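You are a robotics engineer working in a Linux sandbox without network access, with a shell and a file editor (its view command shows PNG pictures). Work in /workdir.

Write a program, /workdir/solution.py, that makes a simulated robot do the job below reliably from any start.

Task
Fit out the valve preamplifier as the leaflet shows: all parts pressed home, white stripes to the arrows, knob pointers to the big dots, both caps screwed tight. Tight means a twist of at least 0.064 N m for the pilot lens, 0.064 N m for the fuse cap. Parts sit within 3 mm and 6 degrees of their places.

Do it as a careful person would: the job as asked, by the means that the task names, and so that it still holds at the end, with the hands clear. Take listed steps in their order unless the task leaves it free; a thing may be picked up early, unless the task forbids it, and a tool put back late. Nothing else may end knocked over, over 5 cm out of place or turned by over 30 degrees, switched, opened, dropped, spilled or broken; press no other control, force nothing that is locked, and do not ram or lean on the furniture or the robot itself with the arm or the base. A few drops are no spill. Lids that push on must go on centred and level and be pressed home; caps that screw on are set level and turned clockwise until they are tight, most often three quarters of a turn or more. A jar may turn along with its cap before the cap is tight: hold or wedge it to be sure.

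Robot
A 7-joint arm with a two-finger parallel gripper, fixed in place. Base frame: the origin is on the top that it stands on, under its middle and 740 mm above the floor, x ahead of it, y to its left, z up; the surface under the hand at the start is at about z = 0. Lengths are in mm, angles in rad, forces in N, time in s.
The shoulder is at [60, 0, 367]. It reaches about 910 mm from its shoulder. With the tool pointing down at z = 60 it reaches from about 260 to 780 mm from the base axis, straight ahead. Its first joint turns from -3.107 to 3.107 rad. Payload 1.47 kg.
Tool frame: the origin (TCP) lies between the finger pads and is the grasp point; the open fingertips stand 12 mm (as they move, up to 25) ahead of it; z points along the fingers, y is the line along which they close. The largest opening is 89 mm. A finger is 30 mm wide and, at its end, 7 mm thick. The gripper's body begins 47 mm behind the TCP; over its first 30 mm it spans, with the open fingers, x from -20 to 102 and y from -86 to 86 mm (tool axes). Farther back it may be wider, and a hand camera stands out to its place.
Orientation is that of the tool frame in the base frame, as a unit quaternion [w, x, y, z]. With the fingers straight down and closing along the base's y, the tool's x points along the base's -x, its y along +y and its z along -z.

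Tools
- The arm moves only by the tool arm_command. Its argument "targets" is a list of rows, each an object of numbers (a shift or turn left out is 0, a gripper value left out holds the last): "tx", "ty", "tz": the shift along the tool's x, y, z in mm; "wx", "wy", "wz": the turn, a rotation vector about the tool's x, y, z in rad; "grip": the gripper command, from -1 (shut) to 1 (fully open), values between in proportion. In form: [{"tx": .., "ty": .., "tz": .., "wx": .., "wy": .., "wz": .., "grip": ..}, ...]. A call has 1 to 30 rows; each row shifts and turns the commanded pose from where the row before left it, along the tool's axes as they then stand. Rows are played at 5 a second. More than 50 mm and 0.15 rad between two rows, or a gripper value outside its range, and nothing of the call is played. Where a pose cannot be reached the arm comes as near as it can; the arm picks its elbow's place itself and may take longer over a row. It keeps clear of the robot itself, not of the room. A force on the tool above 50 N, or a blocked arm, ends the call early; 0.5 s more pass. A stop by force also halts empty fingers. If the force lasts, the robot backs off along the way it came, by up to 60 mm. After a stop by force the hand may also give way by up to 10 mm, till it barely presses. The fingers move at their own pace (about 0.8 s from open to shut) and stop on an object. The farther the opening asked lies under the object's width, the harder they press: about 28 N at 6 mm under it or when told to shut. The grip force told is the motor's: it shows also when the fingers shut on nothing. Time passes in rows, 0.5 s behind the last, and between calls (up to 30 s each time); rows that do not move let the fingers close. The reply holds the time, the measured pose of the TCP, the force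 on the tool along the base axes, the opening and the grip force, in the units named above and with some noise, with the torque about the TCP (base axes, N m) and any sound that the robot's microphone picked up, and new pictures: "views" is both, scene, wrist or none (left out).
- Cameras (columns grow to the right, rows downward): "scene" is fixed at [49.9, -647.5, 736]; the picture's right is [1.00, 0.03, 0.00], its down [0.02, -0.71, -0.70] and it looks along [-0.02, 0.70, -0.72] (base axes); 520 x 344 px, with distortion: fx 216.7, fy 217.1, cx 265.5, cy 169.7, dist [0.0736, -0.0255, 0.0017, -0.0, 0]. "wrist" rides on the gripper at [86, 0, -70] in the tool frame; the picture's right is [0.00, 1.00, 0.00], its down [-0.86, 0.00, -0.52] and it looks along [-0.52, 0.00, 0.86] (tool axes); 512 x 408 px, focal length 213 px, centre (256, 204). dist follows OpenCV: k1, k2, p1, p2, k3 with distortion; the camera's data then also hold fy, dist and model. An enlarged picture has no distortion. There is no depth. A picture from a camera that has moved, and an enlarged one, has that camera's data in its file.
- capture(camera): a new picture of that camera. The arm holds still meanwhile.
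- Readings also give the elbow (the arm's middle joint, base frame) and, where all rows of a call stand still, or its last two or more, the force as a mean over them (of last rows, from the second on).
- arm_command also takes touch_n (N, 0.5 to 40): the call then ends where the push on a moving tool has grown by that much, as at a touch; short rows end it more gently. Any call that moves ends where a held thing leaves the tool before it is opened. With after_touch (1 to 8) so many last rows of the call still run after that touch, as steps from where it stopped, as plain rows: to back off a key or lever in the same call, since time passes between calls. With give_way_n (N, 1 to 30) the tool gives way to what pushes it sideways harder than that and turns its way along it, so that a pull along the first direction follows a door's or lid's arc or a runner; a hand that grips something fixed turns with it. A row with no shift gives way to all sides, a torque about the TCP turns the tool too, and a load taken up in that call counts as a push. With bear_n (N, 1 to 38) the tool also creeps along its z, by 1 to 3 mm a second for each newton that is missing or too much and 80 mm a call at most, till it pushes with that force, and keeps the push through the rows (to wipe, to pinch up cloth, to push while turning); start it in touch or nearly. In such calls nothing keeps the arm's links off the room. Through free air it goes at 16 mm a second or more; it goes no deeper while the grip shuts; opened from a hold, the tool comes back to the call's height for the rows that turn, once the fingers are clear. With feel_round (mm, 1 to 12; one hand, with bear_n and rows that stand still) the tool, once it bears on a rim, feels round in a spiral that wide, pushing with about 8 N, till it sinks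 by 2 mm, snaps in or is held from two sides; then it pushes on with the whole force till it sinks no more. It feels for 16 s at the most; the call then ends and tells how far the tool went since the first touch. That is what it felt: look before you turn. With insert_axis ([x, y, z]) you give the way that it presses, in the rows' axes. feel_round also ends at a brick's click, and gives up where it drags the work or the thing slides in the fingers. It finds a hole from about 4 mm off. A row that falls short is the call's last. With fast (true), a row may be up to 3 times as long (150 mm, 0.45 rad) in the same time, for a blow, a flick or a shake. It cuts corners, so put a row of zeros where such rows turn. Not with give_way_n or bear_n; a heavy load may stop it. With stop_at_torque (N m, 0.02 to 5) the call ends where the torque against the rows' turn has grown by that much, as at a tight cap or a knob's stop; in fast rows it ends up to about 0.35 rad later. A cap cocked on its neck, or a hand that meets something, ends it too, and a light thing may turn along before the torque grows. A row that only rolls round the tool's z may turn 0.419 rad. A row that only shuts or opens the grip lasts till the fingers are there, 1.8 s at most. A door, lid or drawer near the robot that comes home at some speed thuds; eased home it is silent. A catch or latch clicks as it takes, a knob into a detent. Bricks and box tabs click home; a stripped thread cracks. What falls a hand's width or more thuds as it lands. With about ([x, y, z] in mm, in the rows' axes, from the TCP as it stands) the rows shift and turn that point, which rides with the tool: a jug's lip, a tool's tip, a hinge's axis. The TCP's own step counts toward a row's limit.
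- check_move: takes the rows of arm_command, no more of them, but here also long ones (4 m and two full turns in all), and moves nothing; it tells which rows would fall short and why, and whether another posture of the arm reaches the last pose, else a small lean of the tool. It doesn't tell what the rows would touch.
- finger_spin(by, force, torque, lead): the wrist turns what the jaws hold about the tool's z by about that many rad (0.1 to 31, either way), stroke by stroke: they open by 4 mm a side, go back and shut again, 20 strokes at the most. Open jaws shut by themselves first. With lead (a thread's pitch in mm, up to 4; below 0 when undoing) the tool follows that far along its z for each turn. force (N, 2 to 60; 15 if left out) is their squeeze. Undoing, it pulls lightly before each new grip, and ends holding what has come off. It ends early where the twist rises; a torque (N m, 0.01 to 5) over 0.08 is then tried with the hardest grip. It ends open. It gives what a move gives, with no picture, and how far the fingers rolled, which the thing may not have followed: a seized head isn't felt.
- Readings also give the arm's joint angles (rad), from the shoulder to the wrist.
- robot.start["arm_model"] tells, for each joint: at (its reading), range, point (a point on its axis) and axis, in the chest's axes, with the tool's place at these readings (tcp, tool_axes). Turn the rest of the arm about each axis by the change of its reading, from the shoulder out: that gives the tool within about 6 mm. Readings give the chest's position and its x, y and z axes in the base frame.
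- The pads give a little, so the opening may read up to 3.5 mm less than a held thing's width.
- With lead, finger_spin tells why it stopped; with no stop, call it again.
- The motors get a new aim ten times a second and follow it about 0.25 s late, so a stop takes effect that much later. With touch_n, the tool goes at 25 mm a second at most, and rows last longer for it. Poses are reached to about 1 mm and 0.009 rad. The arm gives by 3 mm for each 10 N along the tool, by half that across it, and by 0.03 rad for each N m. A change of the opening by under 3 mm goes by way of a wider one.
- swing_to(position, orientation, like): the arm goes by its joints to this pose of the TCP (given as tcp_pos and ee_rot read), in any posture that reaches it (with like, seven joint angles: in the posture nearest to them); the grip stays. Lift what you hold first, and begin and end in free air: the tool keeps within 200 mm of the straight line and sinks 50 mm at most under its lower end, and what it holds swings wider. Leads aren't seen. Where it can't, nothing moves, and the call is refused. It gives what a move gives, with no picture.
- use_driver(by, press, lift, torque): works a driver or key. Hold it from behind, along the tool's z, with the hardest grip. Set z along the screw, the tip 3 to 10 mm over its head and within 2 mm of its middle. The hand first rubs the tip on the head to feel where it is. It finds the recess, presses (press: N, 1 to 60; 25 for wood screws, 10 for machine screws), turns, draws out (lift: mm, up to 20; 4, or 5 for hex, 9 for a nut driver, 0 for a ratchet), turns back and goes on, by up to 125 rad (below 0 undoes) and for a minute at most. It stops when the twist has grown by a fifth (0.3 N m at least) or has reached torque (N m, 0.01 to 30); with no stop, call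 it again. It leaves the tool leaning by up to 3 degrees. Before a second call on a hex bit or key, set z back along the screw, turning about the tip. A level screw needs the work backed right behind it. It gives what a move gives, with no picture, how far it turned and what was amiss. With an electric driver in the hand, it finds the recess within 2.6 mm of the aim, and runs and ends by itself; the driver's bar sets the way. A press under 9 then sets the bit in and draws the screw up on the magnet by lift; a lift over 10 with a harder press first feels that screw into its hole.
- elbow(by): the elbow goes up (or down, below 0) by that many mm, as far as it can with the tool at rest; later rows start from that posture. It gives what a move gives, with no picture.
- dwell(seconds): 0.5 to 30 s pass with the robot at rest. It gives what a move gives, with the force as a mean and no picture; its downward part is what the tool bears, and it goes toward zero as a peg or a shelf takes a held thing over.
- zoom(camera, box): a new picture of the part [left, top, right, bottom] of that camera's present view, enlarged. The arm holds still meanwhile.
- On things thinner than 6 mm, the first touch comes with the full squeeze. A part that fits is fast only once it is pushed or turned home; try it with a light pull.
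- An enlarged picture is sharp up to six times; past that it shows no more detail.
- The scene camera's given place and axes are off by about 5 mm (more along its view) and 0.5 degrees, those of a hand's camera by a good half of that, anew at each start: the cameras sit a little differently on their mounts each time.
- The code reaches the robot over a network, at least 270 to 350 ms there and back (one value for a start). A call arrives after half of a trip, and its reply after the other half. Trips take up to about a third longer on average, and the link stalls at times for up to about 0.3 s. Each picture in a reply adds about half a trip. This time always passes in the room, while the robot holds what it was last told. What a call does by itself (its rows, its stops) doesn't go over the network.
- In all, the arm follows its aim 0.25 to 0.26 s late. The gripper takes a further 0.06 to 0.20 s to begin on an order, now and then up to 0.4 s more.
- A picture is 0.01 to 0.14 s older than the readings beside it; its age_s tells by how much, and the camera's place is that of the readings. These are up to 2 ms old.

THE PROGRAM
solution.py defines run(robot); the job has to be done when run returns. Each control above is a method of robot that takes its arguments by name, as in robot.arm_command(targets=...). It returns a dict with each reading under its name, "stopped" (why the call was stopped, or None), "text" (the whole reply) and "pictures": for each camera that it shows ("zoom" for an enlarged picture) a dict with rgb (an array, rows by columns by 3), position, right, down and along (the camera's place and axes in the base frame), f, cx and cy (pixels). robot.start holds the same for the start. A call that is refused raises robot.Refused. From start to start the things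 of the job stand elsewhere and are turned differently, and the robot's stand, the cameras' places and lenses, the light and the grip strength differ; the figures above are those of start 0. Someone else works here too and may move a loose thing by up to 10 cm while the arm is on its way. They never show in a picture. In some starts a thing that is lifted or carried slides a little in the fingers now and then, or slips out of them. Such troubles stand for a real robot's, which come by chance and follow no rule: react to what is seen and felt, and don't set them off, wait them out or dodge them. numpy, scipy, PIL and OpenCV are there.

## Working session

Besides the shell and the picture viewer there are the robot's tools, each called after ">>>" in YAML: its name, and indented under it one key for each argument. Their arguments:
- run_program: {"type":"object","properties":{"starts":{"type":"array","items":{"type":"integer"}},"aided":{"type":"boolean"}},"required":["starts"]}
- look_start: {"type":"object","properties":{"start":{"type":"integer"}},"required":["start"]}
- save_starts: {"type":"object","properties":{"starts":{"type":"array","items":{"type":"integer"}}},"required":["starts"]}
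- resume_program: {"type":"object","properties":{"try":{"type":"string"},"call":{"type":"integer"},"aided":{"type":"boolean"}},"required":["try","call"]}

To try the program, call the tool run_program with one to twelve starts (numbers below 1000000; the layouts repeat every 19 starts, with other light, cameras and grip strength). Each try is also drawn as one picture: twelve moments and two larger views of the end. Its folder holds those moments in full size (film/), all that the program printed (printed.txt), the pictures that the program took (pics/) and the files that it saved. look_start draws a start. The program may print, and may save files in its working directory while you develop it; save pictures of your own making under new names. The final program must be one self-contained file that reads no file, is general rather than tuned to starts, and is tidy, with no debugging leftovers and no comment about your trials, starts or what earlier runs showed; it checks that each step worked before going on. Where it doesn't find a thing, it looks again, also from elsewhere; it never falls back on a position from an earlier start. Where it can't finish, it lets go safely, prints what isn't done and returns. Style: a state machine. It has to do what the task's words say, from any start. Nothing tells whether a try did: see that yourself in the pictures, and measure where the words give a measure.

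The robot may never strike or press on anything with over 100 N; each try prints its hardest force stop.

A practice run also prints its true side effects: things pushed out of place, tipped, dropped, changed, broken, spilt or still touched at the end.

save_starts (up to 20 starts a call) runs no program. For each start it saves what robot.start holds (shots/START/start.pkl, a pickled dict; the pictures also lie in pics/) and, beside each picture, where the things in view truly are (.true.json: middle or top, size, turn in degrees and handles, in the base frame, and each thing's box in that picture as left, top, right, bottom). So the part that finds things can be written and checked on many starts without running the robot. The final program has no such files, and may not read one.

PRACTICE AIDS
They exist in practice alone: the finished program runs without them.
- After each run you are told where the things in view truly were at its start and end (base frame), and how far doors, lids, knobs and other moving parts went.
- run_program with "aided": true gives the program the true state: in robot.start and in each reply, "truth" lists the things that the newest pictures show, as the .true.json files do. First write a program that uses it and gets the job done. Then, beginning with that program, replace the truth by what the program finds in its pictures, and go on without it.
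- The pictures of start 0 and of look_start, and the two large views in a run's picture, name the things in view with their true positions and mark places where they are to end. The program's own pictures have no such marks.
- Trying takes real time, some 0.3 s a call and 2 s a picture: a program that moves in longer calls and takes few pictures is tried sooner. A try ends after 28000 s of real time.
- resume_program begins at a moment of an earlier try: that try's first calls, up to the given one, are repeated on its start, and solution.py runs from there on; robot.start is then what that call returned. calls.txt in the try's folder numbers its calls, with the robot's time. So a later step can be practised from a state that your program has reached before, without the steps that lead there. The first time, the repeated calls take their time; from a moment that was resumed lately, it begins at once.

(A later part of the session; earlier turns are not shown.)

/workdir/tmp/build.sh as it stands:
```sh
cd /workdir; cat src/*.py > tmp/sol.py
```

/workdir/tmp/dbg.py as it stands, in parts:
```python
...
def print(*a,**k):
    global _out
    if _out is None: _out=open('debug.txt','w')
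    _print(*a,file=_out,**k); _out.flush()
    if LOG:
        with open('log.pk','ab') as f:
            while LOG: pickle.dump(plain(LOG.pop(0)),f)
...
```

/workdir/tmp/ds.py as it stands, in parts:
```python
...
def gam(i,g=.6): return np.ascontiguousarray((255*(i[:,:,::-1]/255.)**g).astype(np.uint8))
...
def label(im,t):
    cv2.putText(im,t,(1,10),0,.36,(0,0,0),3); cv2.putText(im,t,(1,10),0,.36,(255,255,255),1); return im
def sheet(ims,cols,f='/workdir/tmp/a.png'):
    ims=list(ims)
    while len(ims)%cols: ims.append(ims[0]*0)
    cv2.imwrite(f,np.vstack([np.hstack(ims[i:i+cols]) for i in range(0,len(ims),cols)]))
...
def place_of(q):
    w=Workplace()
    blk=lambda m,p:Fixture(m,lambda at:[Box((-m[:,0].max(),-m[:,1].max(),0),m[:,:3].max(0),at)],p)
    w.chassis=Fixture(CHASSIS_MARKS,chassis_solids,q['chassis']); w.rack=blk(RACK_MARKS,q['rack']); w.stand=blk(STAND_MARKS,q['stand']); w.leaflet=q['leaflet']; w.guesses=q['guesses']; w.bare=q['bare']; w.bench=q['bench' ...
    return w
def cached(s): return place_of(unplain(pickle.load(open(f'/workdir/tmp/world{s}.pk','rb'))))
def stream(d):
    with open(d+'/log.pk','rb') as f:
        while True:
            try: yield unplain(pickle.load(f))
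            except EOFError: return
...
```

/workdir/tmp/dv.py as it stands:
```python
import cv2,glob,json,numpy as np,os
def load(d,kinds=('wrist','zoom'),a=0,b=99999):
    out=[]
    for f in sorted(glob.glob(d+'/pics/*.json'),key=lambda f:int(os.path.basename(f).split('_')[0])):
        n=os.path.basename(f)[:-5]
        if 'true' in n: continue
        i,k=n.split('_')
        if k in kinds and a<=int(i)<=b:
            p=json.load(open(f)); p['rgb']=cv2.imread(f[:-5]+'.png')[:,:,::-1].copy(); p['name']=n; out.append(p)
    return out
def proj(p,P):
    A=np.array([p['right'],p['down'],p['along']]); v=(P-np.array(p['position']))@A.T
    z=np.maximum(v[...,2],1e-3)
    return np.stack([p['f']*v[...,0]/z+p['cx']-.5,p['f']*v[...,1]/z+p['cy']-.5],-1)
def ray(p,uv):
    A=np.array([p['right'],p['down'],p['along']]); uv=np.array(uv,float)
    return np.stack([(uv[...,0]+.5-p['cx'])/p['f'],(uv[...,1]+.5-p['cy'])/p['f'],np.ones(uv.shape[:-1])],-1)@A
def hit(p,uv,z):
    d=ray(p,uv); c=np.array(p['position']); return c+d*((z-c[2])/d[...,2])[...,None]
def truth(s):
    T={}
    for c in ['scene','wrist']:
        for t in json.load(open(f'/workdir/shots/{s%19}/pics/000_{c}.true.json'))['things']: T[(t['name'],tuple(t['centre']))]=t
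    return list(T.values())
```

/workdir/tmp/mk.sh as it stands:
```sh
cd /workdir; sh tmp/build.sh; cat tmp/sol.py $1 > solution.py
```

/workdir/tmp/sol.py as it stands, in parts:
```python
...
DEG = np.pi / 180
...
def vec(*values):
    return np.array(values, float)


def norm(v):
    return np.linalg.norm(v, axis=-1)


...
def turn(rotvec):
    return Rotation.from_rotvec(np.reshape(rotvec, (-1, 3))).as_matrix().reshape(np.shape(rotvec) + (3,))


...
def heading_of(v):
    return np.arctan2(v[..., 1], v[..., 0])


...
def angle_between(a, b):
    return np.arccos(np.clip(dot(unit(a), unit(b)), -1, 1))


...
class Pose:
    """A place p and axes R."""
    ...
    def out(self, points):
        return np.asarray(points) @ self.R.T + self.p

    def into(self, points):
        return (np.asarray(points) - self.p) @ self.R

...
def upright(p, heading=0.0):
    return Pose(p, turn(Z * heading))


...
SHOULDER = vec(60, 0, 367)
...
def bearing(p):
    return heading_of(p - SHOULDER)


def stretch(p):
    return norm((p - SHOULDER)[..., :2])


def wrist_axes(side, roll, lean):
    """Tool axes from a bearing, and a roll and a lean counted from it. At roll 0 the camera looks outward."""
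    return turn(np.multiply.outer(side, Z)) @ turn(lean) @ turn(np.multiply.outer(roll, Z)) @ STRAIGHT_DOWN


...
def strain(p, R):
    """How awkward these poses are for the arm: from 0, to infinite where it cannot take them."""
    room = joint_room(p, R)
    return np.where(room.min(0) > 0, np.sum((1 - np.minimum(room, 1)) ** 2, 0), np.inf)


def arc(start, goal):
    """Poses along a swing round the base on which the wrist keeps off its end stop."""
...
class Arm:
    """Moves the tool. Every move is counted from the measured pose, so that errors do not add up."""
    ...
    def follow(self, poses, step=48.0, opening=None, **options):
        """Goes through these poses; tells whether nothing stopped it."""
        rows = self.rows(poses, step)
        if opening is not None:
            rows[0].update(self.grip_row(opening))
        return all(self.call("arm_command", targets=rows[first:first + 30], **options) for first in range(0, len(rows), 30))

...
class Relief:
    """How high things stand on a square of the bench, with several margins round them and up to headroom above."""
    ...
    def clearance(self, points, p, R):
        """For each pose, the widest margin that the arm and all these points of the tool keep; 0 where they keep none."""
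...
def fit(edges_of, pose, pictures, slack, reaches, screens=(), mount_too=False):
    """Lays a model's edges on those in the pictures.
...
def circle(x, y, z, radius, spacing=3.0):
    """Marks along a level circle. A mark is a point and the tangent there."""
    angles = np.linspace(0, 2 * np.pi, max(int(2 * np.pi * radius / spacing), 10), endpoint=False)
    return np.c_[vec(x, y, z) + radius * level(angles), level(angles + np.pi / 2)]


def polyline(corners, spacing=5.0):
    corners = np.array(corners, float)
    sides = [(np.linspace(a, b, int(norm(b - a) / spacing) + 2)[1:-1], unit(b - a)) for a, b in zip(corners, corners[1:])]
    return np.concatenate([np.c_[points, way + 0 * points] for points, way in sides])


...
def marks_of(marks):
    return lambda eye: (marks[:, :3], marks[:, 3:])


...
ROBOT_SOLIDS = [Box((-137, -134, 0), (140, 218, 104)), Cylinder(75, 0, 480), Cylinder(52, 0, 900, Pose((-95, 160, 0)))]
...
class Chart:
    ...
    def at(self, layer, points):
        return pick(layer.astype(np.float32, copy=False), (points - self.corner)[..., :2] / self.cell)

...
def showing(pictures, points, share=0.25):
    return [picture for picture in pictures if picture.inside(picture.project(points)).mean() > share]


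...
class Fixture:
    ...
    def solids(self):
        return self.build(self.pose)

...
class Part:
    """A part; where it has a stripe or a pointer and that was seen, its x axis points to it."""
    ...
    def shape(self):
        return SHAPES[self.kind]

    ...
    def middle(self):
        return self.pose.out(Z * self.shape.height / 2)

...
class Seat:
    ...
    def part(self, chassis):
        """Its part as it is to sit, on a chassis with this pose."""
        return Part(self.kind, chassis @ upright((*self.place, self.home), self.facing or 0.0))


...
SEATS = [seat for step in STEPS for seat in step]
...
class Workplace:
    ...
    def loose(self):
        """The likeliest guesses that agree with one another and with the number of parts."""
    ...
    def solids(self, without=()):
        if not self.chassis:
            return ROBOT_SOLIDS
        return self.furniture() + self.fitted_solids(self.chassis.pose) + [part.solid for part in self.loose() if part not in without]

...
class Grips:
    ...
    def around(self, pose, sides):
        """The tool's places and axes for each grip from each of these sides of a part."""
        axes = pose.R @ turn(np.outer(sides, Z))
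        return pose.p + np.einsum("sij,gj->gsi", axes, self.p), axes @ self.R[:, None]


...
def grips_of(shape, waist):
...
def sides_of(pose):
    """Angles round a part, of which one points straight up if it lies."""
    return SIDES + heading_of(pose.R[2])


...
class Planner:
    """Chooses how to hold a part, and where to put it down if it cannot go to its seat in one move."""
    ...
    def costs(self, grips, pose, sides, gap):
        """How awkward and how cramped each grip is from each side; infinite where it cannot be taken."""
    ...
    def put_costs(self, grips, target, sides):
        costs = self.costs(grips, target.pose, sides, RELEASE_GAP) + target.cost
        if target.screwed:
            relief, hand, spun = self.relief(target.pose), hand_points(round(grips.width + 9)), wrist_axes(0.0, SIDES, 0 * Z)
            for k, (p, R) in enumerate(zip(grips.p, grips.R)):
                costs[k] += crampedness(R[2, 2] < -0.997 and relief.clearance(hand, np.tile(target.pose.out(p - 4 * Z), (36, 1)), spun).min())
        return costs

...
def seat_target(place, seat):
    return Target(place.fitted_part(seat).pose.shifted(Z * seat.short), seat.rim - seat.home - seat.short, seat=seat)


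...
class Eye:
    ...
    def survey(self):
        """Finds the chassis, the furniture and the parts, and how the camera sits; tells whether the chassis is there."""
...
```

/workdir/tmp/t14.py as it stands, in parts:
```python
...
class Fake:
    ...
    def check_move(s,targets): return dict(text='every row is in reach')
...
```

```bash
cd /workdir; export OMP_NUM_THREADS=1 OPENBLAS_NUM_THREADS=1; cat tmp/t26.py; for s in 57 65 59 63 58; do echo "--- $s"; tail -n 14 runs/021_start$s/debug.txt | cut -c1-220; done
```

```text
from ds import *
def why(w,part,target=None):
    P=Planner(w,part); g=P.grips; sl=np.round(angle_between(g.R[:,:,2],-Z)/DEG*np.sign(g.R[:,2,0]))
    pose=target.pose if target else part.pose
    p,R=g.around(pose,sides_of(pose)); st=strain(p,R); c=P.put_costs(g,target,sides_of(pose)) if target else P.costs(g,pose,sides_of(pose),3.5)
    print(part.kind,part.middle.round(),part.axis,' '.join('%d:%d/%d'%(s,np.isfinite(c[sl==s]).sum(),np.isfinite(st[sl==s]).sum()) for s in np.unique(sl)))
def topview(w,f='/workdir/tmp/a.png',hand=()):
    r=Relief(w.solids(),vec(400,0,0),800,2.0,(0,)); h=r.layers[0].reshape(r.count,-1); im=cv2.applyColorMap(np.clip(h*1.6,0,255).astype(np.uint8),cv2.COLORMAP_JET)
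    im[(w.chart.at(w.bench,np.stack(np.meshgrid(*(r.corner[k]+2*np.arange(r.count) for k in (0,1)),[0]),-1)[:,:,0])<.5)&(h==0)]=0
    for q in w.loose():
        u=((q.pose.p[:2]-r.corner)/2).astype(int); cv2.circle(im,tuple(map(int,u)),3,(255,255,255),-1)
    cv2.circle(im,(230,400),358,(255,255,255),1)
    cv2.imwrite(f,im[::-1]); return im[::-1]
if __name__=='__main__':
    w=cached(19); topview(w)
    for part in w.loose():
        if not part.stands: why(w,part)
    part=[p for p in w.loose() if p.kind=='pre valve' and not p.stands][0]; P=Planner(w,part)
    for t in P.standing_targets(): print(t.pose.p); why(w,part,t)
    w.fitted=SEATS[:-2]; part=[p for p in w.loose() if p.kind=='lens'][0]; why(w,part); why(w,part,Planner(w,part).seat_target(SEATS[-2]))
--- 57
 no plan; takes 1
== right power valve t 686
 study power valve [854.2 274.4  18.3] [-0.04 -1.    0.01] merit 0.37 share 0.76 mark 0.40 views 3 TRUE[-0.2  0.6  0.7] tilt 90/89
 straighten [0.068, 0.904, 0.363, 1.457, -0.187, 0.517, -0.405] -> [0.41, -0.335, -0.024, 2.168, -0.007, 1.311, -0.422]
 no plan; takes 0
== right power valve t 710
 study power valve [853.9 274.6  18.8] [-0.04 -1.    0.02] merit 0.37 share 0.73 mark 0.34 views 2 TRUE[0.1 0.4 0.2] tilt 90/89
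 straighten [-0.007, 1.089, 0.332, 1.154, 0.524, 0.545, 0.29] -> [0.251, -0.333, 0.028, 2.168, 0.007, 1.309, 0.876]
 no plan; takes 1
== right power valve t 732
 study power valve [853.9 274.6  18.8] [-0.04 -1.    0.01] merit 0.37 share 0.75 mark 0.34 views 3 TRUE[0.1 0.4 0.2] tilt 90/89
 straighten [0.066, 0.902, 0.36, 1.461, -0.176, 0.518, -0.414] -> [0.407, -0.337, -0.026, 2.171, -0.009, 1.304, -0.419]
 no plan; takes 1
Not done: right power valve, left pre valve, middle pre valve, right pre valve, left shield, middle shield, right shield, input transformer, output transformer, gain knob, bass knob, treble knob, level knob, bulb, fuse, 
--- 65
 no plan; takes 0
== fuse t 2243
 study fuse [ 436.5 -295.5  110.1] [0.71 0.7  0.04] merit 0.27 share 0.54 mark 1.00 views 2 TRUE[  58.5 -100.5  -94.1] tilt 0/87
 straighten [-0.611, -0.038, -0.503, 2.621, 1.26, 0.651, -1.553] -> [-0.85, -0.339, -0.038, 2.171, -0.012, 1.306, -0.241]
 no plan; takes 0
== fuse t 2255
 study fuse [ 431.9 -299.2  109.8] [-0.71 -0.71  0.03] merit 0.28 share 0.56 mark 1.00 views 2 TRUE[ 63.1 -96.8 -93.8] tilt 0/89
 straighten [-0.874, -0.195, 0.574, 2.712, -1.189, 0.543, 0.941] -> [-0.51, -0.337, 0.005, 2.171, 0.005, 1.306, -0.314]
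 no plan; takes 0
== fuse t 2268
 study fuse [ 436.6 -295.9  113. ] [0.71 0.68 0.15] merit 0.27 share 0.45 mark 1.00 views 2 TRUE[  58.4 -100.1  -97. ] tilt 0/81
 straighten [-0.62, -0.049, -0.531, 2.639, 1.257, 0.646, -1.557] -> [-0.897, -0.333, -0.026, 2.166, -0.007, 1.309, -0.241]
 no plan; takes 0
Not done: fuse, pilot lens, fuse cap
--- 59
 straighten [0.241, 0.333, 0.988, 2.801, -0.194, -0.047, -1.684] -> [1.415, -0.335, 0.037, 2.169, 0.009, 1.307, -1.168]
 plan 1.3 [ 28. 499.   0.] slant 0 gap 7.0 w 23.0
 still there: share 0.85 moved [ 0.8 -0.1  0. ]
 take miss [-0.5 -1.1 -1.1] width 23.0 force [0.3 1.  0.7] 28.0
 in hand: 0.74/0.74 [1. 0. 0.]  share 0.60 moved [ 0. -0.  0.] 0.0 
 trim [-0.3  0.2] [-0.3  0.2] [-0.3  0.2] [-0.3  0.2] [-0.3  0.2] put [ 0.4  1.1 -0.1] [ 0.3 -0.7  0.1] False
== fuse cap t 1884
 study fuse cap [ 27.5 500.   12.1] [-0.  0.  1.] merit 0.68 share 0.64 mark 1.00 views 2 
 plan 1.3 [ 28. 499.   0.] slant 0 gap 7.0 w 23.0
 still there: share 0.81 moved [-0.1 -0.5  0. ]
 take miss [-0.   0.4  0.3] width 22.3 force [ 0.5 -0.6 -0.4] 27.7
 in hand: 0.82/0.82 [0. 0. 0.]  share 0.60 moved [-0.1 -0.  -0.1] 0.1 
 trim [0.5 0.4] [-0.3  0.4] [ 1. -1.] [-0.3  0.7] [-0.2  0.7] put [-0.7 -0.3  0.3] [-0.5  0.7 -0.2] False
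Not done: fuse cap
--- 63
 study black knob [ 531.  -167.8   10.1] [-0.  0.  1.] merit 0.49 share 0.68 mark 0.87 views 2 TRUE[-247.   382.8   55.9] tilt 0/0 yaw -20.1
 plan 1.2 [ 532. -167.    0.] slant 0 gap 7.0 w 22
 still there: share 0.69 moved [-0.1 -0.1  0. ]
 take miss [ 0.2  0.  -0.2] width 21.5 force [-0.3 -0.1  0.1] 27.8
 in hand: 0.75/0.75 [0. 0. 0.]  share 0.72 moved [0. 0. 0.] 0.0 TRUE[-248.   382.1   36.2] tilt 0/0 yaw -141.6
 trim [-0.  -0.1] [-0.  -0.1] [-0.  -0.1] [-0.  -0.1] [-0.  -0.1] put [ 0.2 -0.3 -0.4] [-0.1 -0.4  0.7] False
== gain knob t 1570
 study black knob [ 531.5 -168.2   10.2] [-0. -0.  1.] merit 0.49 share 0.65 mark 0.87 views 2 TRUE[-247.5  383.2   55.8] tilt 0/0 yaw -141.4
 plan 1.2 [ 532. -167.    0.] slant 0 gap 7.0 w 22
 still there: share 0.74 moved [ 0.2 -0.1 -0. ]
 take miss [-0.5  0.4 -0.1] width 21.7 force [-0.5  0.  -0.5] 27.9
 in hand: 0.72/0.72 [ 0.    0.   -0.05]  share 0.69 moved [-0.3 -0.  -0.2] 0.1 TRUE[-248.4  381.3   35.3] tilt 0/0 yaw -135.2
 trim [0.8 0.1] [-0.6  0. ] [ 0.4 -0.2] [-0.5  0.2] [ 0.6 -0.1] put [-0.1 -0.1  0.4] [-0.2 -0.5  0. ] False
Not done: gain knob, bulb, fuse, pilot lens, fuse cap
--- 58
 no plan; takes 0
== fuse t 1178
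 study fuse [142.9 166.1  -0.6] [ 0.02 -1.   -0.04] merit 0.28 share 0.20 mark 1.00 views 2 TRUE[  8.1 -38.1  16.6] tilt 0/92
 seek fuse [143. 165.  20.] 130 [([143.0, 167.0, -1.0], 0.22), ([144.0, 40.0, 2.0], 0.21), ([142.0, 55.0, 107.0], 0.2), ([173.0, 130.0, 14.0], 0.18)]
== fuse t 1196
 study fuse [147.  32.   5.] [-0.32  0.86 -0.4 ] merit 0.26 share 0.30 mark 1.00 views 2 TRUE[ 4. 96. 11.] tilt 0/113
 seek fuse [144.  33.  20.] 130 [([169.0, 117.0, 2.0], 0.23), ([175.0, 128.0, 5.0], 0.23), ([168.0, 108.0, 4.0], 0.21), ([166.0, 103.0, 4.0], 0.2)]
== fuse t 1218
 study fuse [171.1 131.4  18.9] [-0.25 -0.96  0.1 ] merit 0.19 share 0.26 mark 1.00 views 2 TRUE[-20.1  -3.4  -2.9] tilt 0/84
 seek fuse [169. 117.  20.] 130 [([144.0, 172.0, 2.0], 0.22), ([144.0, 177.0, 3.0], 0.22), ([177.0, 240.0, 60.0], 0.19), ([97.0, 219.0, 106.0], 0.17)]
== fuse t 1241
 study fuse [172.  130.1  -0. ] [ 0.04  0.97 -0.24] merit 0.25 share 0.19 mark 1.00 views 2 TRUE[-21.   -2.1  16. ] tilt 0/104
 seek fuse [175. 128.  20.] 130 [([221.0, 224.0, 4.0], 0.24), ([217.0, 223.0, 5.0], 0.24), ([143.0, 173.0, 1.0], 0.21), ([201.0, 223.0, 5.0], 0.21)]
Not done: fuse, pilot lens, fuse cap
```

```bash
cd /workdir; export OMP_NUM_THREADS=1 OPENBLAS_NUM_THREADS=1; cat > tmp/t26.py <<'E'
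from ds import *
def why(w,part,target=None,P=None):
    P=P or Planner(w,part)
    for waist in part.shape.waists:
        g=grips_of(part.shape,waist); sl=np.round(angle_between(g.R[:,:,2],-Z)/DEG*np.sign(g.R[:,2,0]))
        pose=target.pose if target else part.pose
        p,R=g.around(pose,sides_of(pose)); st=strain(p,R); c=P.put_costs(g,target,sides_of(pose)) if target else P.costs(g,pose,sides_of(pose),3.5)
        print(part.kind,waist,part.middle.round(),part.axis,' '.join('%d:%d/%d'%(s,np.isfinite(c[sl==s]).sum(),np.isfinite(st[sl==s]).sum()) for s in np.unique(sl)))
def topview(w,f='/workdir/tmp/a.png',mid=vec(400,0,0),half=800,cell=2.0):
    r=Relief(w.solids(),mid,half,cell,(0,)); h=r.layers[0].reshape(r.count,-1); im=cv2.applyColorMap(np.clip(h*1.6,0,255).astype(np.uint8),cv2.COLORMAP_JET)
    im[(w.chart.at(w.bench,np.stack(np.meshgrid(*(r.corner[k]+cell*np.arange(r.count) for k in (0,1)),[0]),-1)[:,:,0])<.5)&(h==0)]=0
    for q in w.loose():
        u=((q.pose.p[:2]-r.corner)/cell).astype(int); cv2.circle(im,tuple(map(int,u)),3,(255,255,255),-1)
    cv2.circle(im,tuple(map(int,(SHOULDER[:2]-r.corner)/cell)),int(717/cell),(255,255,255),1)
    im=np.ascontiguousarray(im[::-1]); cv2.imwrite(f,im); return im
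def near(w,xy): return min(w.loose(),key=lambda p:norm(p.middle[:2]-xy))
E
cat > tmp/t37.py <<'E'
from t26 import *
ims=[]
for s,xy in ((19,(855,275)),(28,(737,-293)),(36,(267,559))):
    w=cached(s); part=near(w,vec(*xy)); why(w,part); ims.append(label(topview(w,mid=part.middle,half=300,cell=1.5),str(s)))
for s in (63,59,65):
    e=next(stream(f'runs/021_start{s}')); w=place_of(e[1]); ims.append(label(topview(w,mid=w.chassis.pose.p,half=400,cell=2.0),str(s)))
sheet(ims,3)
E
python3 tmp/t37.py
```

```text
power valve (18.4, 41, 93) [855. 275.  18.] [-0.07 -1.    0.04] -135:0/0 -120:0/0 -105:0/8 -90:0/80 -75:0/121 -60:0/142 -45:0/26 -30:0/0 -15:0/0 0:0/0 15:0/0 30:0/0 45:0/97 60:0/144 75:0/121 90:0/22 105:0/0 120:0/0 135:0/0
power valve (16, 13.5, 34) [855. 275.  18.] [-0.07 -1.    0.04] -135:0/0 -120:0/0 -105:0/0 -90:0/0 -75:0/4 -60:0/3 60:0/3 75:0/4 90:0/0 105:0/0 120:0/0 135:0/0
power valve (18.4, 41, 93) [ 737. -293.   15.] [ 0.19  0.98 -0.06] -135:0/121 -120:0/227 -105:0/229 -90:0/196 -75:0/198 -60:0/148 -45:0/84 -30:0/14 -15:0/0 0:0/0 15:0/0 30:0/93 45:0/210 60:0/228 75:0/198 90:0/164 105:0/113 120:0/65 135:0/7
power valve (16, 13.5, 34) [ 737. -293.   15.] [ 0.19  0.98 -0.06] -135:0/25 -120:0/71 -105:0/54 -90:0/56 -75:0/60 -60:0/24 60:0/36 75:0/60 90:0/40 105:0/18 120:0/15 135:0/0
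power valve (18.4, 41, 93) [267. 559.  20.] [1.   0.01 0.01] -135:0/440 -120:0/380 -105:0/335 -90:0/176 -75:0/154 -60:0/114 -45:0/74 -30:0/14 -15:0/0 0:0/0 15:0/0 30:0/141 45:0/284 60:0/304 75:0/319 90:0/280 105:0/360 120:0/360 135:0/281
power valve (16, 13.5, 34) [267. 559.  20.] [1.   0.01 0.01] -135:0/242 -120:0/140 -105:0/99 -90:0/57 -75:0/50 -60:0/22 60:0/52 75:0/100 90:0/81 105:0/99 120:0/112 135:0/154
```

View /workdir/tmp/a.png

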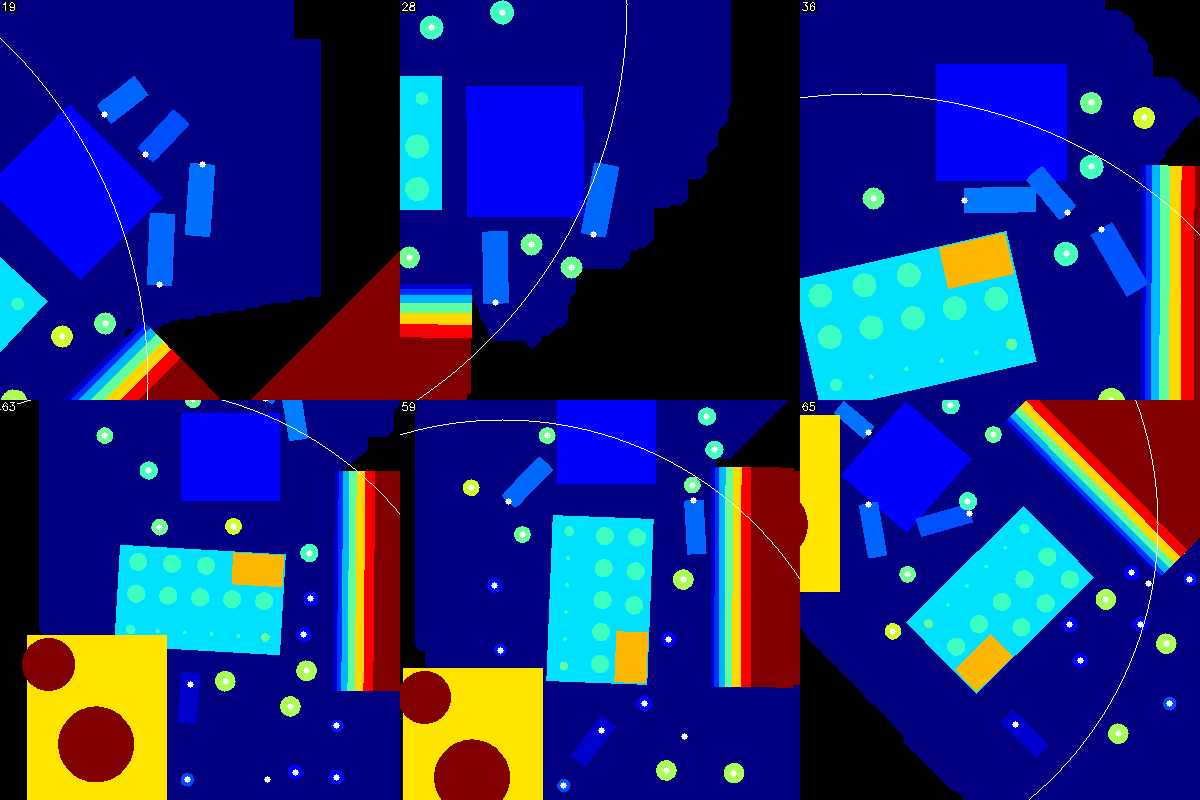

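```bash
cd /workdir; export OMP_NUM_THREADS=1 OPENBLAS_NUM_THREADS=1; ls shots | tr '\n' ' '; cat > tmp/t38.py <<'E'
from ds import *
ims=[]
for s in range(19,38):
    f=glob.glob(f'shots/{s}/start.pkl')+glob.glob(f'shots/{s-19}/start.pkl')
    st=pickle.load(open(f[0],'rb')); p=st['pictures']['scene']
    R=np.column_stack([p['right'],p['down'],p['along']]); c=Pose(p['position'],R)
    pr=lambda P:(lambda l:p['f']*l[...,:2]/l[...,2:]+[p['cx'],p['cy']])(c.into(P))
    u=pr(vec(0,20,50)); z=2.6; M=np.array([[z,0,140-z*u[0]],[0,z,140-z*u[1]]])
    im=gam(cv2.warpAffine(p['rgb'],M,(280,280),flags=cv2.INTER_CUBIC),.5)
    K=pr(np.array([(-137,-134,104),(140,-134,104),(140,218,104),(-137,218,104)],float))@M[:,:2].T+M[:,2]
    cv2.polylines(im,[K.round().astype(np.int32)],True,(0,255,255),1)
    ims.append(label(im,'%d %s'%(s%19,np.round(st['chest position'] if 'chest position' in st else 0))))
sheet(ims,5)
E
python3 tmp/t38.py
```

```text
0 1 10 11 12 13 14 15 16 17 18 2 3 4 5 6 7 8 9 
```

View /workdir/tmp/a.png

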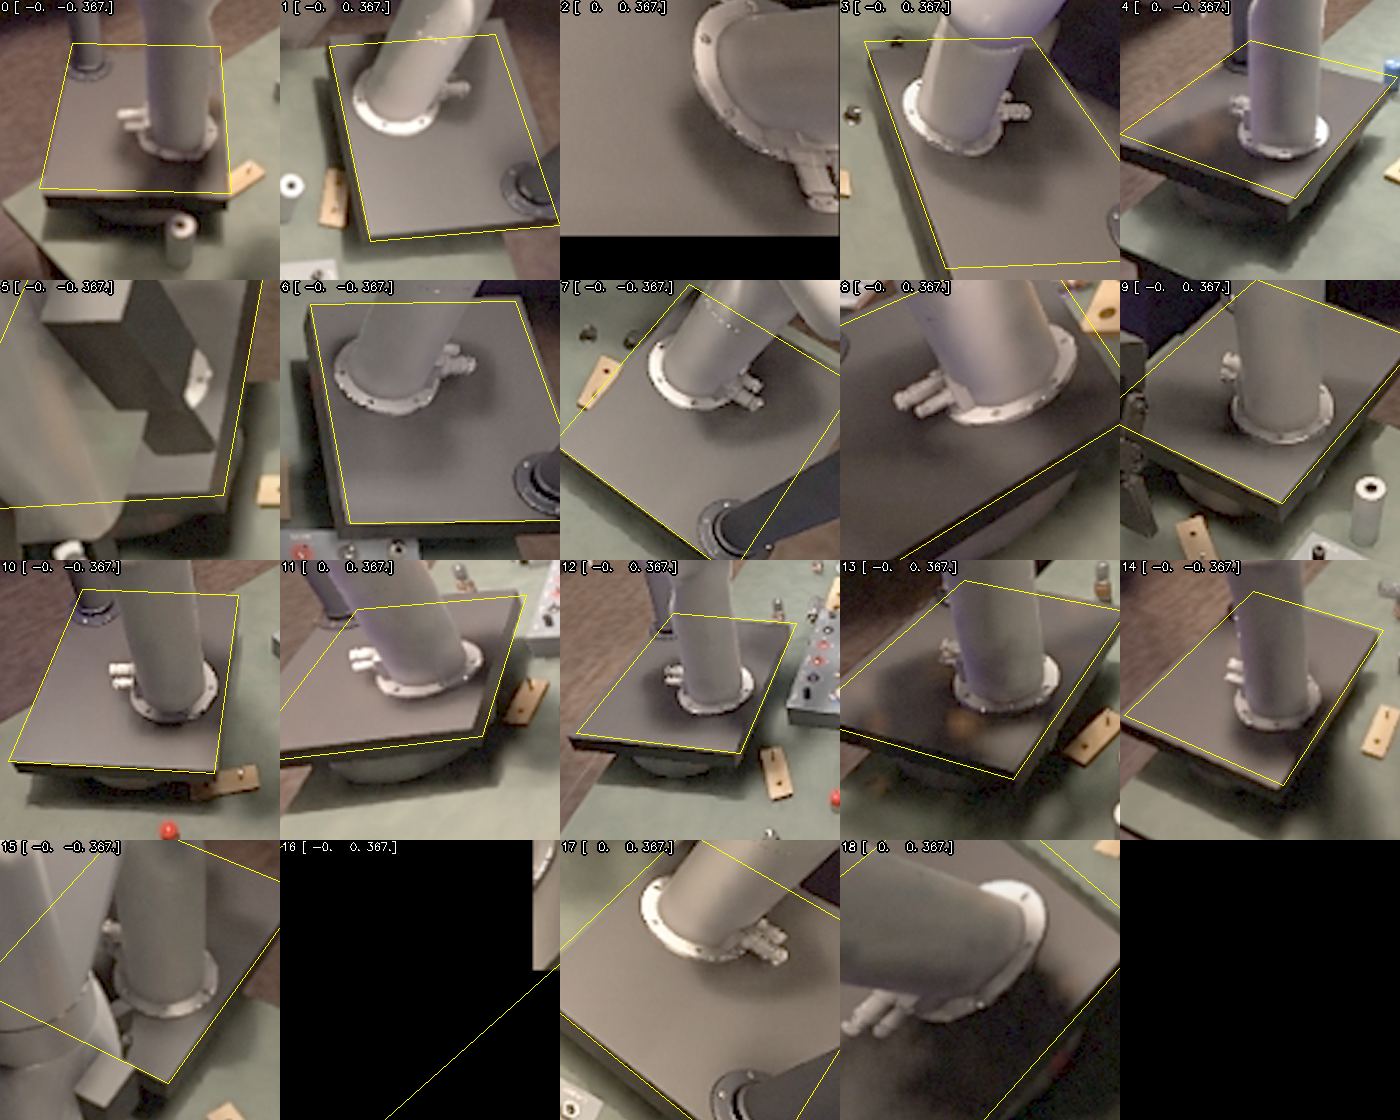

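```bash
cd /workdir; export OMP_NUM_THREADS=1 OPENBLAS_NUM_THREADS=1; cat > tmp/t39.py <<'E'
from t26 import *
for s,names in ((63,('gain knob','bulb','pilot lens')),(59,('fuse cap',))):
    e=next(stream(f'runs/021_start{s}')); w=place_of(e[1])
    for n in names:
        k=[x.name for x in SEATS].index(n); w.fitted=[x for x in SEATS[:[i for i,x in enumerate(SEATS) if x.name in ('bulb','pilot lens')][0 if k<15 else 1] if k>=15 else 15] if x.name!=n] if n!='bulb' else SEATS[:15]
        seat=SEATS[k]; t=seat_target(w,seat); part=Part(seat.kind,upright((500,-200,0))); w.guesses=[]
        print(s,n,t.pose.p.round(),'r',stretch(t.pose.p).round()); why(w,part,t)
# the plate
for s in (25,21,20,29):
    P=survey(s); out=[]
    for name,a,b,k in (('x+',(138,-120),(138,200),0),('y+',(-120,216),(125,216),1),('y-',(-120,-132),(125,-132),1)):
        m=polyline([(*a,100),(*b,100)]); V=showing(P,m[:,:3],.15)
        if not V: continue
        pose,sh=fit(marks_of(m),Pose(),V,vec(6*(k==0),6*(k==1),0,0,0,0),(6,3,1.5),[ROBOT_SOLIDS[1]])
        out.append((name,(a[k]+pose.p[k]).round(1),round(sh,2),len(V)))
    print(s,out)
E
python3 tmp/t39.py; ls runs/021_start63/pics | tail -5; ls runs/021_start63
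```

```text
63 gain knob [123. 227.  56.] r 235.0
black knob (11, 4, 19.5) [ 500. -200.   10.] [0. 0. 1.] -90:0/0 -75:0/0 -60:0/26 -45:0/78 -30:0/200 -15:0/260 0:0/192 15:0/172 30:0/72 45:0/9 60:0/0 75:0/0 90:0/0
63 bulb [ 69. 230.  55.] r 230.0
bulb (5.5, 18, 24) [ 500. -200.   14.] [0. 0. 1.] -135:0/0 -120:0/0 -105:0/0 -90:0/0 -75:0/0 -60:0/364 -45:0/364 -30:0/327 -15:0/281 0:0/256 15:0/185 30:0/119 45:0/43 60:0/0 75:0/0 90:0/0 105:0/0 120:0/0 135:0/0
63 pilot lens [ 69. 230.  62.] r 230.0
lens (12.4, 2, 24) [ 500. -200.   16.] [0. 0. 1.] -135:0/0 -120:0/0 -105:0/0 -90:0/0 -75:0/0 -60:0/884 -45:0/987 -30:0/965 -15:0/682 0:0/448 15:0/450 30:0/366 45:0/101 60:0/0 75:0/0 90:0/0 105:0/0 120:0/0 135:0/0
59 fuse cap [184. 223.  70.] r 255.0
fuse cap (11.5, 2, 23) [ 500. -200.   12.] [0. 0. 1.] -135:0/0 -120:0/0 -105:0/0 -90:0/0 -75:0/0 -60:0/894 -45:0/990 -30:0/985 -15:0/741 0:288/480 15:0/510 30:0/470 45:0/203 60:0/31 75:0/0 90:0/0 105:0/0 120:0/0 135:0/0
25 [('x+', 136.9, 0.55, 11), ('y+', 214.7, 0.9, 6), ('y-', -129.8, 0.5, 7)]
21 [('x+', 136.9, 0.5, 11), ('y+', 215.7, 0.87, 6), ('y-', -128.6, 0.42, 8)]
20 [('x+', 137.5, 0.56, 11), ('y+', 216.0, 0.9, 6), ('y-', -129.6, 0.53, 8)]
29 [('x+', 136.5, 0.53, 11), ('y+', 215.2, 0.79, 6), ('y-', -129.3, 0.6, 8)]
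991_zoom.png
994_zoom.json
994_zoom.png
997_zoom.json
997_zoom.png
calls.txt
debug.txt
film
film.png
log.pk
pics
printed.txt
solution.py
texts.txt
```

```bash
cd /workdir; grep check_move runs/021_start*/texts.txt | grep -v "every row" | sed 's/.*| //' | sed 's/[0-9.]\+/N/g' | cut -c1-150 | sort | uniq -c | sort -rn | head -20; echo; grep -n check_move runs/021_start59/texts.txt | tail -n 12 | cut -c1-500; tail -n 30 runs/021_start59/texts.txt | cut -c1-130 | head -12
```

```text
     88 would fall short: row N (row N: the arm would meet the robot's body; short by N mm and N rad; no clear posture reaches the last pose from here; it doe
      8 would fall short: row N (row N: the arm would meet the robot's body; short by N mm and N rad; another posture of the arm reaches the last pose)
      1 would fall short: row N, N (row N: the arm would meet the robot's body; short by N mm and N rad; another posture of the arm reaches the last pose)
      1 would fall short: row N (row N: the arm would meet the robot's body; short by N mm and N rad; no clear posture reaches the last pose from here)

1139:1139 check_move None None None None None | every row is in reach
1159:1159 check_move None None None None None | every row is in reach
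1162:1162 check_move None None None None None | every row is in reach
1165:1165 check_move None None None None None | would fall short: row 28 (row 28: the arm would meet the robot's body; short by 11.0 mm and 0.0 rad; no clear posture reaches the last pose from here; it does with the tool turned by [-0.524, 0.035, 0.0] rad about the base axes)
1166:1166 check_move None None None None None | would fall short: row 26 (row 26: the arm would meet the robot's body; short by 14.0 mm and 0.0 rad; no clear posture reaches the last pose from here; it does with the tool turned by [-0.524, 0.035, 0.0] rad about the base axes)
1167:1167 check_move None None None None None | would fall short: row 28 (row 28: the arm would meet the robot's body; short by 11.0 mm and 0.0 rad; no clear posture reaches the last pose from here; it does with the tool turned by [-0.524, 0.035, 0.0] rad about the base axes)
1168:1168 check_move None None None None None | would fall short: row 24 (row 24: the arm would meet the robot's body; short by 11.0 mm and 0.0 rad; no clear posture reaches the last pose from here; it does with the tool turned by [-0.524, 0.035, 0.0] rad about the base axes)
1169:1169 check_move None None None None None | would fall short: row 22 (row 22: the arm would meet the robot's body; short by 13.0 mm and 0.0 rad; no clear posture reaches the last pose from here; it does with the tool turned by [-0.524, 0.035, 0.0] rad about the base axes)
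1170:1170 check_move None None None None None | would fall short: row 27 (row 27: the arm would meet the robot's body; short by 13.0 mm and 0.0 rad; no clear posture reaches the last pose from here; it does with the tool turned by [-0.175, 0.192, 0.0] rad about the base axes)
1171:1171 check_move None None None None None | would fall short: row 21 (row 21: the arm would meet the robot's body; short by 13.0 mm and 0.0 rad; no clear posture reaches the last pose from here; it does with the tool turned by [-0.524, 0.035, 0.0] rad about the base axes)
1172:1172 check_move None None None None None | would fall short: row 25 (row 25: the arm would meet the robot's body; short by 15.0 mm and 0.017 rad; no clear posture reaches the last pose from here; it does with the tool turned by [-0.524, 0.035, 0.0] rad about the base axes)
1173:1173 check_move None None None None None | every row is in reach
1169 check_move None None None None None | would fall short: row 22 (row 22: the arm would meet the robot's body; short by 13.0 mm
1170 check_move None None None None None | would fall short: row 27 (row 27: the arm would meet the robot's body; short by 13.0 mm
1171 check_move None None None None None | would fall short: row 21 (row 21: the arm would meet the robot's body; short by 13.0 mm
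1172 check_move None None None None None | would fall short: row 25 (row 25: the arm would meet the robot's body; short by 15.0 mm
1173 check_move None None None None None | every row is in reach
1174 arm_command 1902.1 [28.2, 502.9, 67.7] [0.7, 0.1, 0.6] 36.9 [1.909, 0.595, -0.262, 2.089, 0.305, 0.492, -0.524] | joints allo
1175 zoom None None None None None | 3.96 times; it has an f, cx and cy of its own
1176 arm_command 1903.9 [26.6, 499.7, 67.2] [0.1, 0.0, 0.1] 36.9 [1.908, 0.592, -0.258, 2.096, 0.311, 0.492, -0.522] | joints allo
1177 arm_command 1905.5 [28.9, 499.4, 47.8] [0.1, -0.6, -1.3] 36.9 [1.883, 0.641, -0.232, 2.086, 0.325, 0.452, -0.538] | joints al
1178 arm_command 1907.1 [26.9, 498.9, 31.2] [0.2, -0.2, 0.5] 36.9 [1.878, 0.682, -0.216, 2.079, 0.333, 0.41, -0.536] | joints allo
1179 arm_command 1908.1 [27.4, 499.4, 27.7] [-1.0, 0.5, 0.2] 36.9 [1.864, 0.693, -0.204, 2.068, 0.333, 0.415, -0.552] | joints all
1180 arm_command 1909.2 [27.4, 500.4, 28.0] [-0.6, -0.7, 0.1] 36.9 [1.855, 0.691, -0.197, 2.07, 0.342, 0.407, -0.553] | joints all
```

```bash
cd /workdir; grep -n -A12 "== fuse t" runs/021_start59/debug.txt | head -60 | cut -c1-200; grep -n -B1 -A4 "== fuse cap" runs/021_start59/debug.txt | head -20 | cut -c1-200; echo ----; grep -n -A8 "== fuse t" runs/021_start65/debug.txt | head -50 | cut -c1-250
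```

```text
145:== fuse t 1107
146- study fuse [258.3  93.9  16. ] [ 0. -0.  1.] merit 0.14 share 0.72 mark 1.00 views 2 TRUE[ 0.7 -0.9  0. ] tilt 0/0
147- plan 0.6 seat slant 15 gap 7.0 w 6
148- still there: share 0.91 moved [ 0.6  0.2 -0. ]
149- take miss [-0.5  1.1 -1. ] width 5.9 force [ 1.3  0.1 -0.6] 27.1
150- chassis 0.95 [ 0.4 -0.1 -0. ] in hand: 0.42/0.32 [-6.    2.    0.05] SLID share 0.61 moved [-2.1 -0.  -6.1] 3.1 TRUE[ 1.3  0.4 -6. ] tilt 0/3
151- trim [-0.3 -0. ] [-0.3 -0. ] [-0.3 -0. ] [-0.3 -0. ] [-0.3 -0. ] put [ 0.4 -0.3  9.3] [-1.4  0.  -0.4] False felt [-0.1 -1.3  2.4] [-0.9 -0.3  0.7] False stopped in row 3: it sank and bears again
152- pressed [-0.6  2.   0.1] [ 0.4 -1.1  0.4]
153- seated: share 0.82 [0.  0.2 0.5] mark 0.0 0.00 TRUE[ 0.3 -0.7  0. ] tilt 0/0
154-== pilot lens t 1172
155- study lens [184.7 -16.8  16.1] [0. 0. 1.] merit 0.46 share 0.52 mark 1.00 views 2 TRUE[ -0.7 238.8  53.9] tilt 0/0
156- plan 1.9 [ 544. -113.    0.] slant 30 gap 7.0 w 24.8
157- still there: share 0.66 moved [-1.1  0.1  0. ]
170- seated: share 0.81 [-0.   0.1 -2.1] mark 0.0 0.00 TRUE[ -10.2 -270.5   -8.3] tilt 0/0
171:== fuse cap t 1336
172- study fuse cap [ 56.8 255.3  12.1] [ 0. -0.  1.] merit 0.59 share 0.43 mark 1.00 views 2 
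173- plan 1.6 [ 28. 499.   0.] slant 15 gap 7.0 w 23.0
174- still there: share 0.86 moved [-0.3 -0.4  0. ]
175- take miss [-0.5 -0.4 -0.9] width 22.5 force [0.4 0.1 0.3] 27.7
--
177- trim [-0.6  1. ] [ 0.1 -1.2] [0.3 0.3] [0.3 0.3] [0.3 0.3] put [0.2 0.6 0.4] [ 0.1 -0.5  0.1] False
178:== fuse cap t 1386
179- study fuse cap [ 27.7 499.7  12. ] [ 0. -0.  1.] merit 0.70 share 0.65 mark 1.00 views 2 
180- straighten [0.353, 0.316, 1.042, 2.798, 0.368, -0.068, -2.075] -> [1.438, -0.333, 0.033, 2.169, 0.01, 1.307, -1.169]
181- plan 1.3 [ 28. 499.   0.] slant 0 gap 7.0 w 23.0
182- still there: share 0.82 moved [0.5 0.  0. ]
--
185- trim [0.6 1.8] [ 0.6 -0.5] [-0.1  1.1] [ 0.8 -0.4] [-0.3  0.1] put [-0.5  0.5  0.1] [-0.6  0.2  0.9] False
186:== fuse cap t 1437
187- study fuse cap [ 27.1 499.1  12.1] [0. 0. 1.] merit 0.67 share 0.65 mark 1.00 views 2 
188- plan 1.3 [ 28. 499.   0.] slant 0 gap 7.0 w 23.0
189- still there: share 0.81 moved [-0.2  0.1 -0. ]
190- take miss [-0.5 -0.5 -0.5] width 22.0 force [ 0.3 -1.   0.6] 27.9
----
243:== fuse t 2086
244- straighten [-0.67, -0.365, 0.962, 2.85, -1.194, 0.309, 0.981] -> [0.077, -0.333, 0.016, 2.168, 0.005, 1.307, -0.367]
245- study: nothing at fuse [ 491. -400.   16.] 0.14 -> 0.10 2
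246- seek fuse [ 491. -400.   20.] 130 [([459.0, -301.0, 62.0], 0.25), ([453.0, -307.0, 62.0], 0.25), ([489.0, -271.0, 60.0], 0.23), ([470.0, -292.0, 60.0], 0.23)]
247:== fuse t 2110
248- study fuse [ 451.  -283.8  113.6] [-0.66 -0.73  0.2 ] merit 0.22 share 0.36 mark 1.00 views 2 TRUE[  44.  -112.2  -97.6] tilt 0/78
249- straighten [-0.202, 0.349, -0.251, 1.995, -0.326, 0.908, -1.0] -> [-0.522, -0.337, -0.033, 2.169, -0.012, 1.306, -1.15]
250- no plan; takes 1
251:== fuse t 2129
252- study fuse [ 461.3 -273.8  113.7] [ 0.69  0.73 -0.04] merit 0.24 share 0.41 mark 1.00 views 2 TRUE[  33.7 -122.2  -97.7] tilt 0/92
253- straighten [-0.873, 0.379, -0.157, 1.899, 0.447, 1.056, -1.129] -> [-0.822, -0.332, -0.056, 2.166, -0.019, 1.312, -0.716]
254- no plan; takes 0
255:== fuse t 2143
256- study fuse [ 462.6 -268.1  109.8] [ 0.66  0.74 -0.16] merit 0.22 share 0.44 mark 1.00 views 2 TRUE[  32.4 -127.9  -93.8] tilt 0/99
257- straighten [-0.574, -0.152, 0.168, 2.635, -0.501, 0.429, -0.314] -> [-0.398, -0.333, -0.052, 2.166, -0.016, 1.309, -0.785]
258- no plan; takes 0
259:== fuse t 2156
260- study fuse [ 462.5 -266.6  108. ] [0.7  0.71 0.07] merit 0.24 share 0.47 mark 1.00 views 2 TRUE[  32.5 -129.4  -92. ] tilt 0/86
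261- straighten [-0.764, 0.38, -0.239, 1.909, 0.473, 1.054, -1.159] -> [-0.808, -0.332, -0.042, 2.166, -0.014, 1.311, -0.733]
262- no plan; takes 0
263:== fuse t 2168
264- study fuse [ 477.8 -282.7   58.8] [ 0.68  0.7  -0.23] merit 0.27 share 0.20 mark 1.00 views 2 TRUE[  17.2 -113.3  -42.8] tilt 0/103
265- seek fuse [ 462. -267.   20.] 130 [([464.0, -267.0, 110.0], 0.25), ([439.0, -242.0, 110.0], 0.24), ([438.0, -243.0, 110.0], 0.24), ([428.0, -328.0, 57.0], 0.2)]
266:== fuse t 2187
267- study fuse [ 476.7 -285.1   57.2] [-0.72 -0.68 -0.14] merit 0.34 share 0.26 mark 1.00 views 2 TRUE[  18.3 -110.9  -41.2] tilt 0/98
268- seek fuse [ 464. -267.   20.] 130 [([475.0, -284.0, 56.0], 0.35), ([484.0, -275.0, 55.0], 0.35), ([481.0, -279.0, 58.0], 0.34), ([451.0, -308.0, 58.0], 0.32)]
269:== fuse t 2209
270- straighten [-1.47, 0.394, 1.105, 2.114, -0.801, 1.091, -0.251] -> [-0.564, -0.333, -0.017, 2.166, -0.007, 1.311, -0.922]
271- study fuse [ 465.7 -283.1  110.6] [ 0.74  0.67 -0.05] merit 0.22 share 0.34 mark 1.00 views 2 TRUE[  29.3 -112.9  -94.6] tilt 0/93
272- straighten [-0.782, 0.286, -0.241, 2.185, 0.508, 0.892, -0.784] -> [-0.857, -0.337, -0.026, 2.169, -0.007, 1.307, -0.276]
273- no plan; takes 0
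274:== fuse t 2230
275- study fuse [ 450.3 -295.6  114.2] [0.72 0.7  0.01] merit 0.22 share 0.51 mark 1.00 views 2 TRUE[  44.7 -100.4  -98.2] tilt 0/89
276- straighten [-0.394, 0.147, 0.12, 2.155, -0.417, 1.002, 0.124] -> [-0.433, -0.33, 0.01, 2.162, 0.003, 1.312, -0.283]
277- no plan; takes 0
278:== fuse t 2243
279- study fuse [ 436.5 -295.5  110.1] [0.71 0.7  0.04] merit 0.27 share 0.54 mark 1.00 views 2 TRUE[  58.5 -100.5  -94.1] tilt 0/87
280- straighten [-0.611, -0.038, -0.503, 2.621, 1.26, 0.651, -1.553] -> [-0.85, -0.339, -0.038, 2.171, -0.012, 1.306, -0.241]
281- no plan; takes 0
282:== fuse t 2255
283- study fuse [ 431.9 -299.2  109.8] [-0.71 -0.71  0.03] merit 0.28 share 0.56 mark 1.00 views 2 TRUE[ 63.1 -96.8 -93.8] tilt 0/89
284- straighten [-0.874, -0.195, 0.574, 2.712, -1.189, 0.543, 0.941] -> [-0.51, -0.337, 0.005, 2.171, 0.005, 1.306, -0.314]
285- no plan; takes 0
286:== fuse t 2268
287- study fuse [ 436.6 -295.9  113. ] [0.71 0.68 0.15] merit 0.27 share 0.45 mark 1.00 views 2 TRUE[  58.4 -100.1  -97. ] tilt 0/81
288- straighten [-0.62, -0.049, -0.531, 2.639, 1.257, 0.646, -1.557] -> [-0.897, -0.333, -0.026, 2.166, -0.007, 1.309, -0.241]
289- no plan; takes 0
290-Not done: fuse, pilot lens, fuse cap
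```

```bash
cd /workdir
cat > tmp/e9.py <<'E'


import pickle,re
_print=print
def print(*a,**k): pass
def run(robot):
    arm=Arm(robot); out=[]
    for side,home in (('y',vec(20,420,220)),('x',vec(380,120,220))):
      away=Y if side=='y' else X
      for opening in (88,30):
        for roll in (90,135,180,270):
          b=bearing(home); R0=wrist_axes(heading_of(away),roll*DEG,0*Z)
          arm.follow(arc(arm.pose,Pose(home+Z*120,R0))+[Pose(home,R0)],opening=opening)
          for tilt in (0,30):
            R=turn(np.cross(Z,away)*tilt*DEG)@R0
            for z in (25,70,100,130):
                edge=vec(20,215,z) if side=='y' else vec(137,170,z)
                ds=np.arange(135,-1,-5.0)
                rows=arm.rows([Pose(edge+away*d,R) for d in ds],4000.,3.2)
                try: t=robot.check_move(targets=rows)['text']
                except robot.Refused as e: t='REF '+str(e)
                out.append((side,opening,arm.width,roll,tilt,z,edge,away,R,ds,t))
    pickle.dump(out,open('scan.pk','wb'))
E
sh tmp/mk.sh tmp/e9.py
```

```text
(no output)
```

>>> run_program:
  starts: [3]

```text
start 3: the program ran to its end; ended at 121 s after 145 calls; force stops 0; side effects: none; picture: runs/022_start3/film.png
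truly, at the start (base frame, mm): preamplifier chassis middle [488.0, -177.0, 56.0], turned 180.0 degrees; cartridge fuse middle [274.0, 33.0, 16.0], turned -7.0 degrees; short glass valve middle [802.0, 8.0, 39.0], turned -166.0 degrees; short glass valve middle [692.0, 94.0, 39.0], turned 151.0 degrees; short glass valve middle [830.0, -249.0, 45.0], turned -17.0 degrees; tall glass valve middle [806.0, -339.0, 19.0], turned 100.0 degrees; tall glass valve middle [502.0, -334.0, 19.0], turned 67.0 degrees; rectifier glass valve middle [877.0, -42.0, 47.0], turned -114.0 degrees; input transformer middle [611.0, -337.0, 35.0], turned 133.0 degrees; output transformer middle [621.0, 75.0, 35.0], turned -109.0 degrees; valve shield middle [222.0, -235.0, 43.0], turned -164.0 degrees; valve shield middle [358.0, -334.0, 43.0], turned -142.0 degrees; valve shield middle [228.0, -465.0, 43.0], turned -89.0 degrees; pointer knob middle [165.0, -77.0, 10.0], turned 57.0 degrees; pointer knob middle [359.0, -23.0, 10.0], turned 63.0 degrees; pointer knob middle [493.0, 49.0, 10.0], turned -137.0 degrees
truly, at the end (base frame, mm): preamplifier chassis middle [488.0, -177.0, 56.0], turned 180.0 degrees; cartridge fuse middle [274.0, 33.0, 16.0], turned -7.0 degrees; short glass valve middle [802.0, 8.0, 39.0], turned -166.0 degrees; short glass valve middle [692.0, 94.0, 39.0], turned 151.0 degrees; short glass valve middle [830.0, -249.0, 45.0], turned -17.0 degrees; tall glass valve middle [806.0, -339.0, 19.0], turned 100.0 degrees; tall glass valve middle [502.0, -334.0, 19.0], turned 67.0 degrees; rectifier glass valve middle [877.0, -42.0, 47.0], turned -114.0 degrees; input transformer middle [611.0, -337.0, 35.0], turned 133.0 degrees; output transformer middle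 [621.0, 75.0, 35.0], turned -109.0 degrees; valve shield middle [222.0, -235.0, 43.0], turned -164.0 degrees; pointer knob middle [165.0, -77.0, 10.0], turned 57.0 degrees; pointer knob middle [359.0, -23.0, 10.0], turned 63.0 degrees; pointer knob middle [493.0, 49.0, 10.0], turned -137.0 degrees; pointer knob middle [44.0, -236.0, 10.0], turned 35.0 degrees; pilot lens middle [267.0, -158.0, 16.0], turned -178.0 degrees
```

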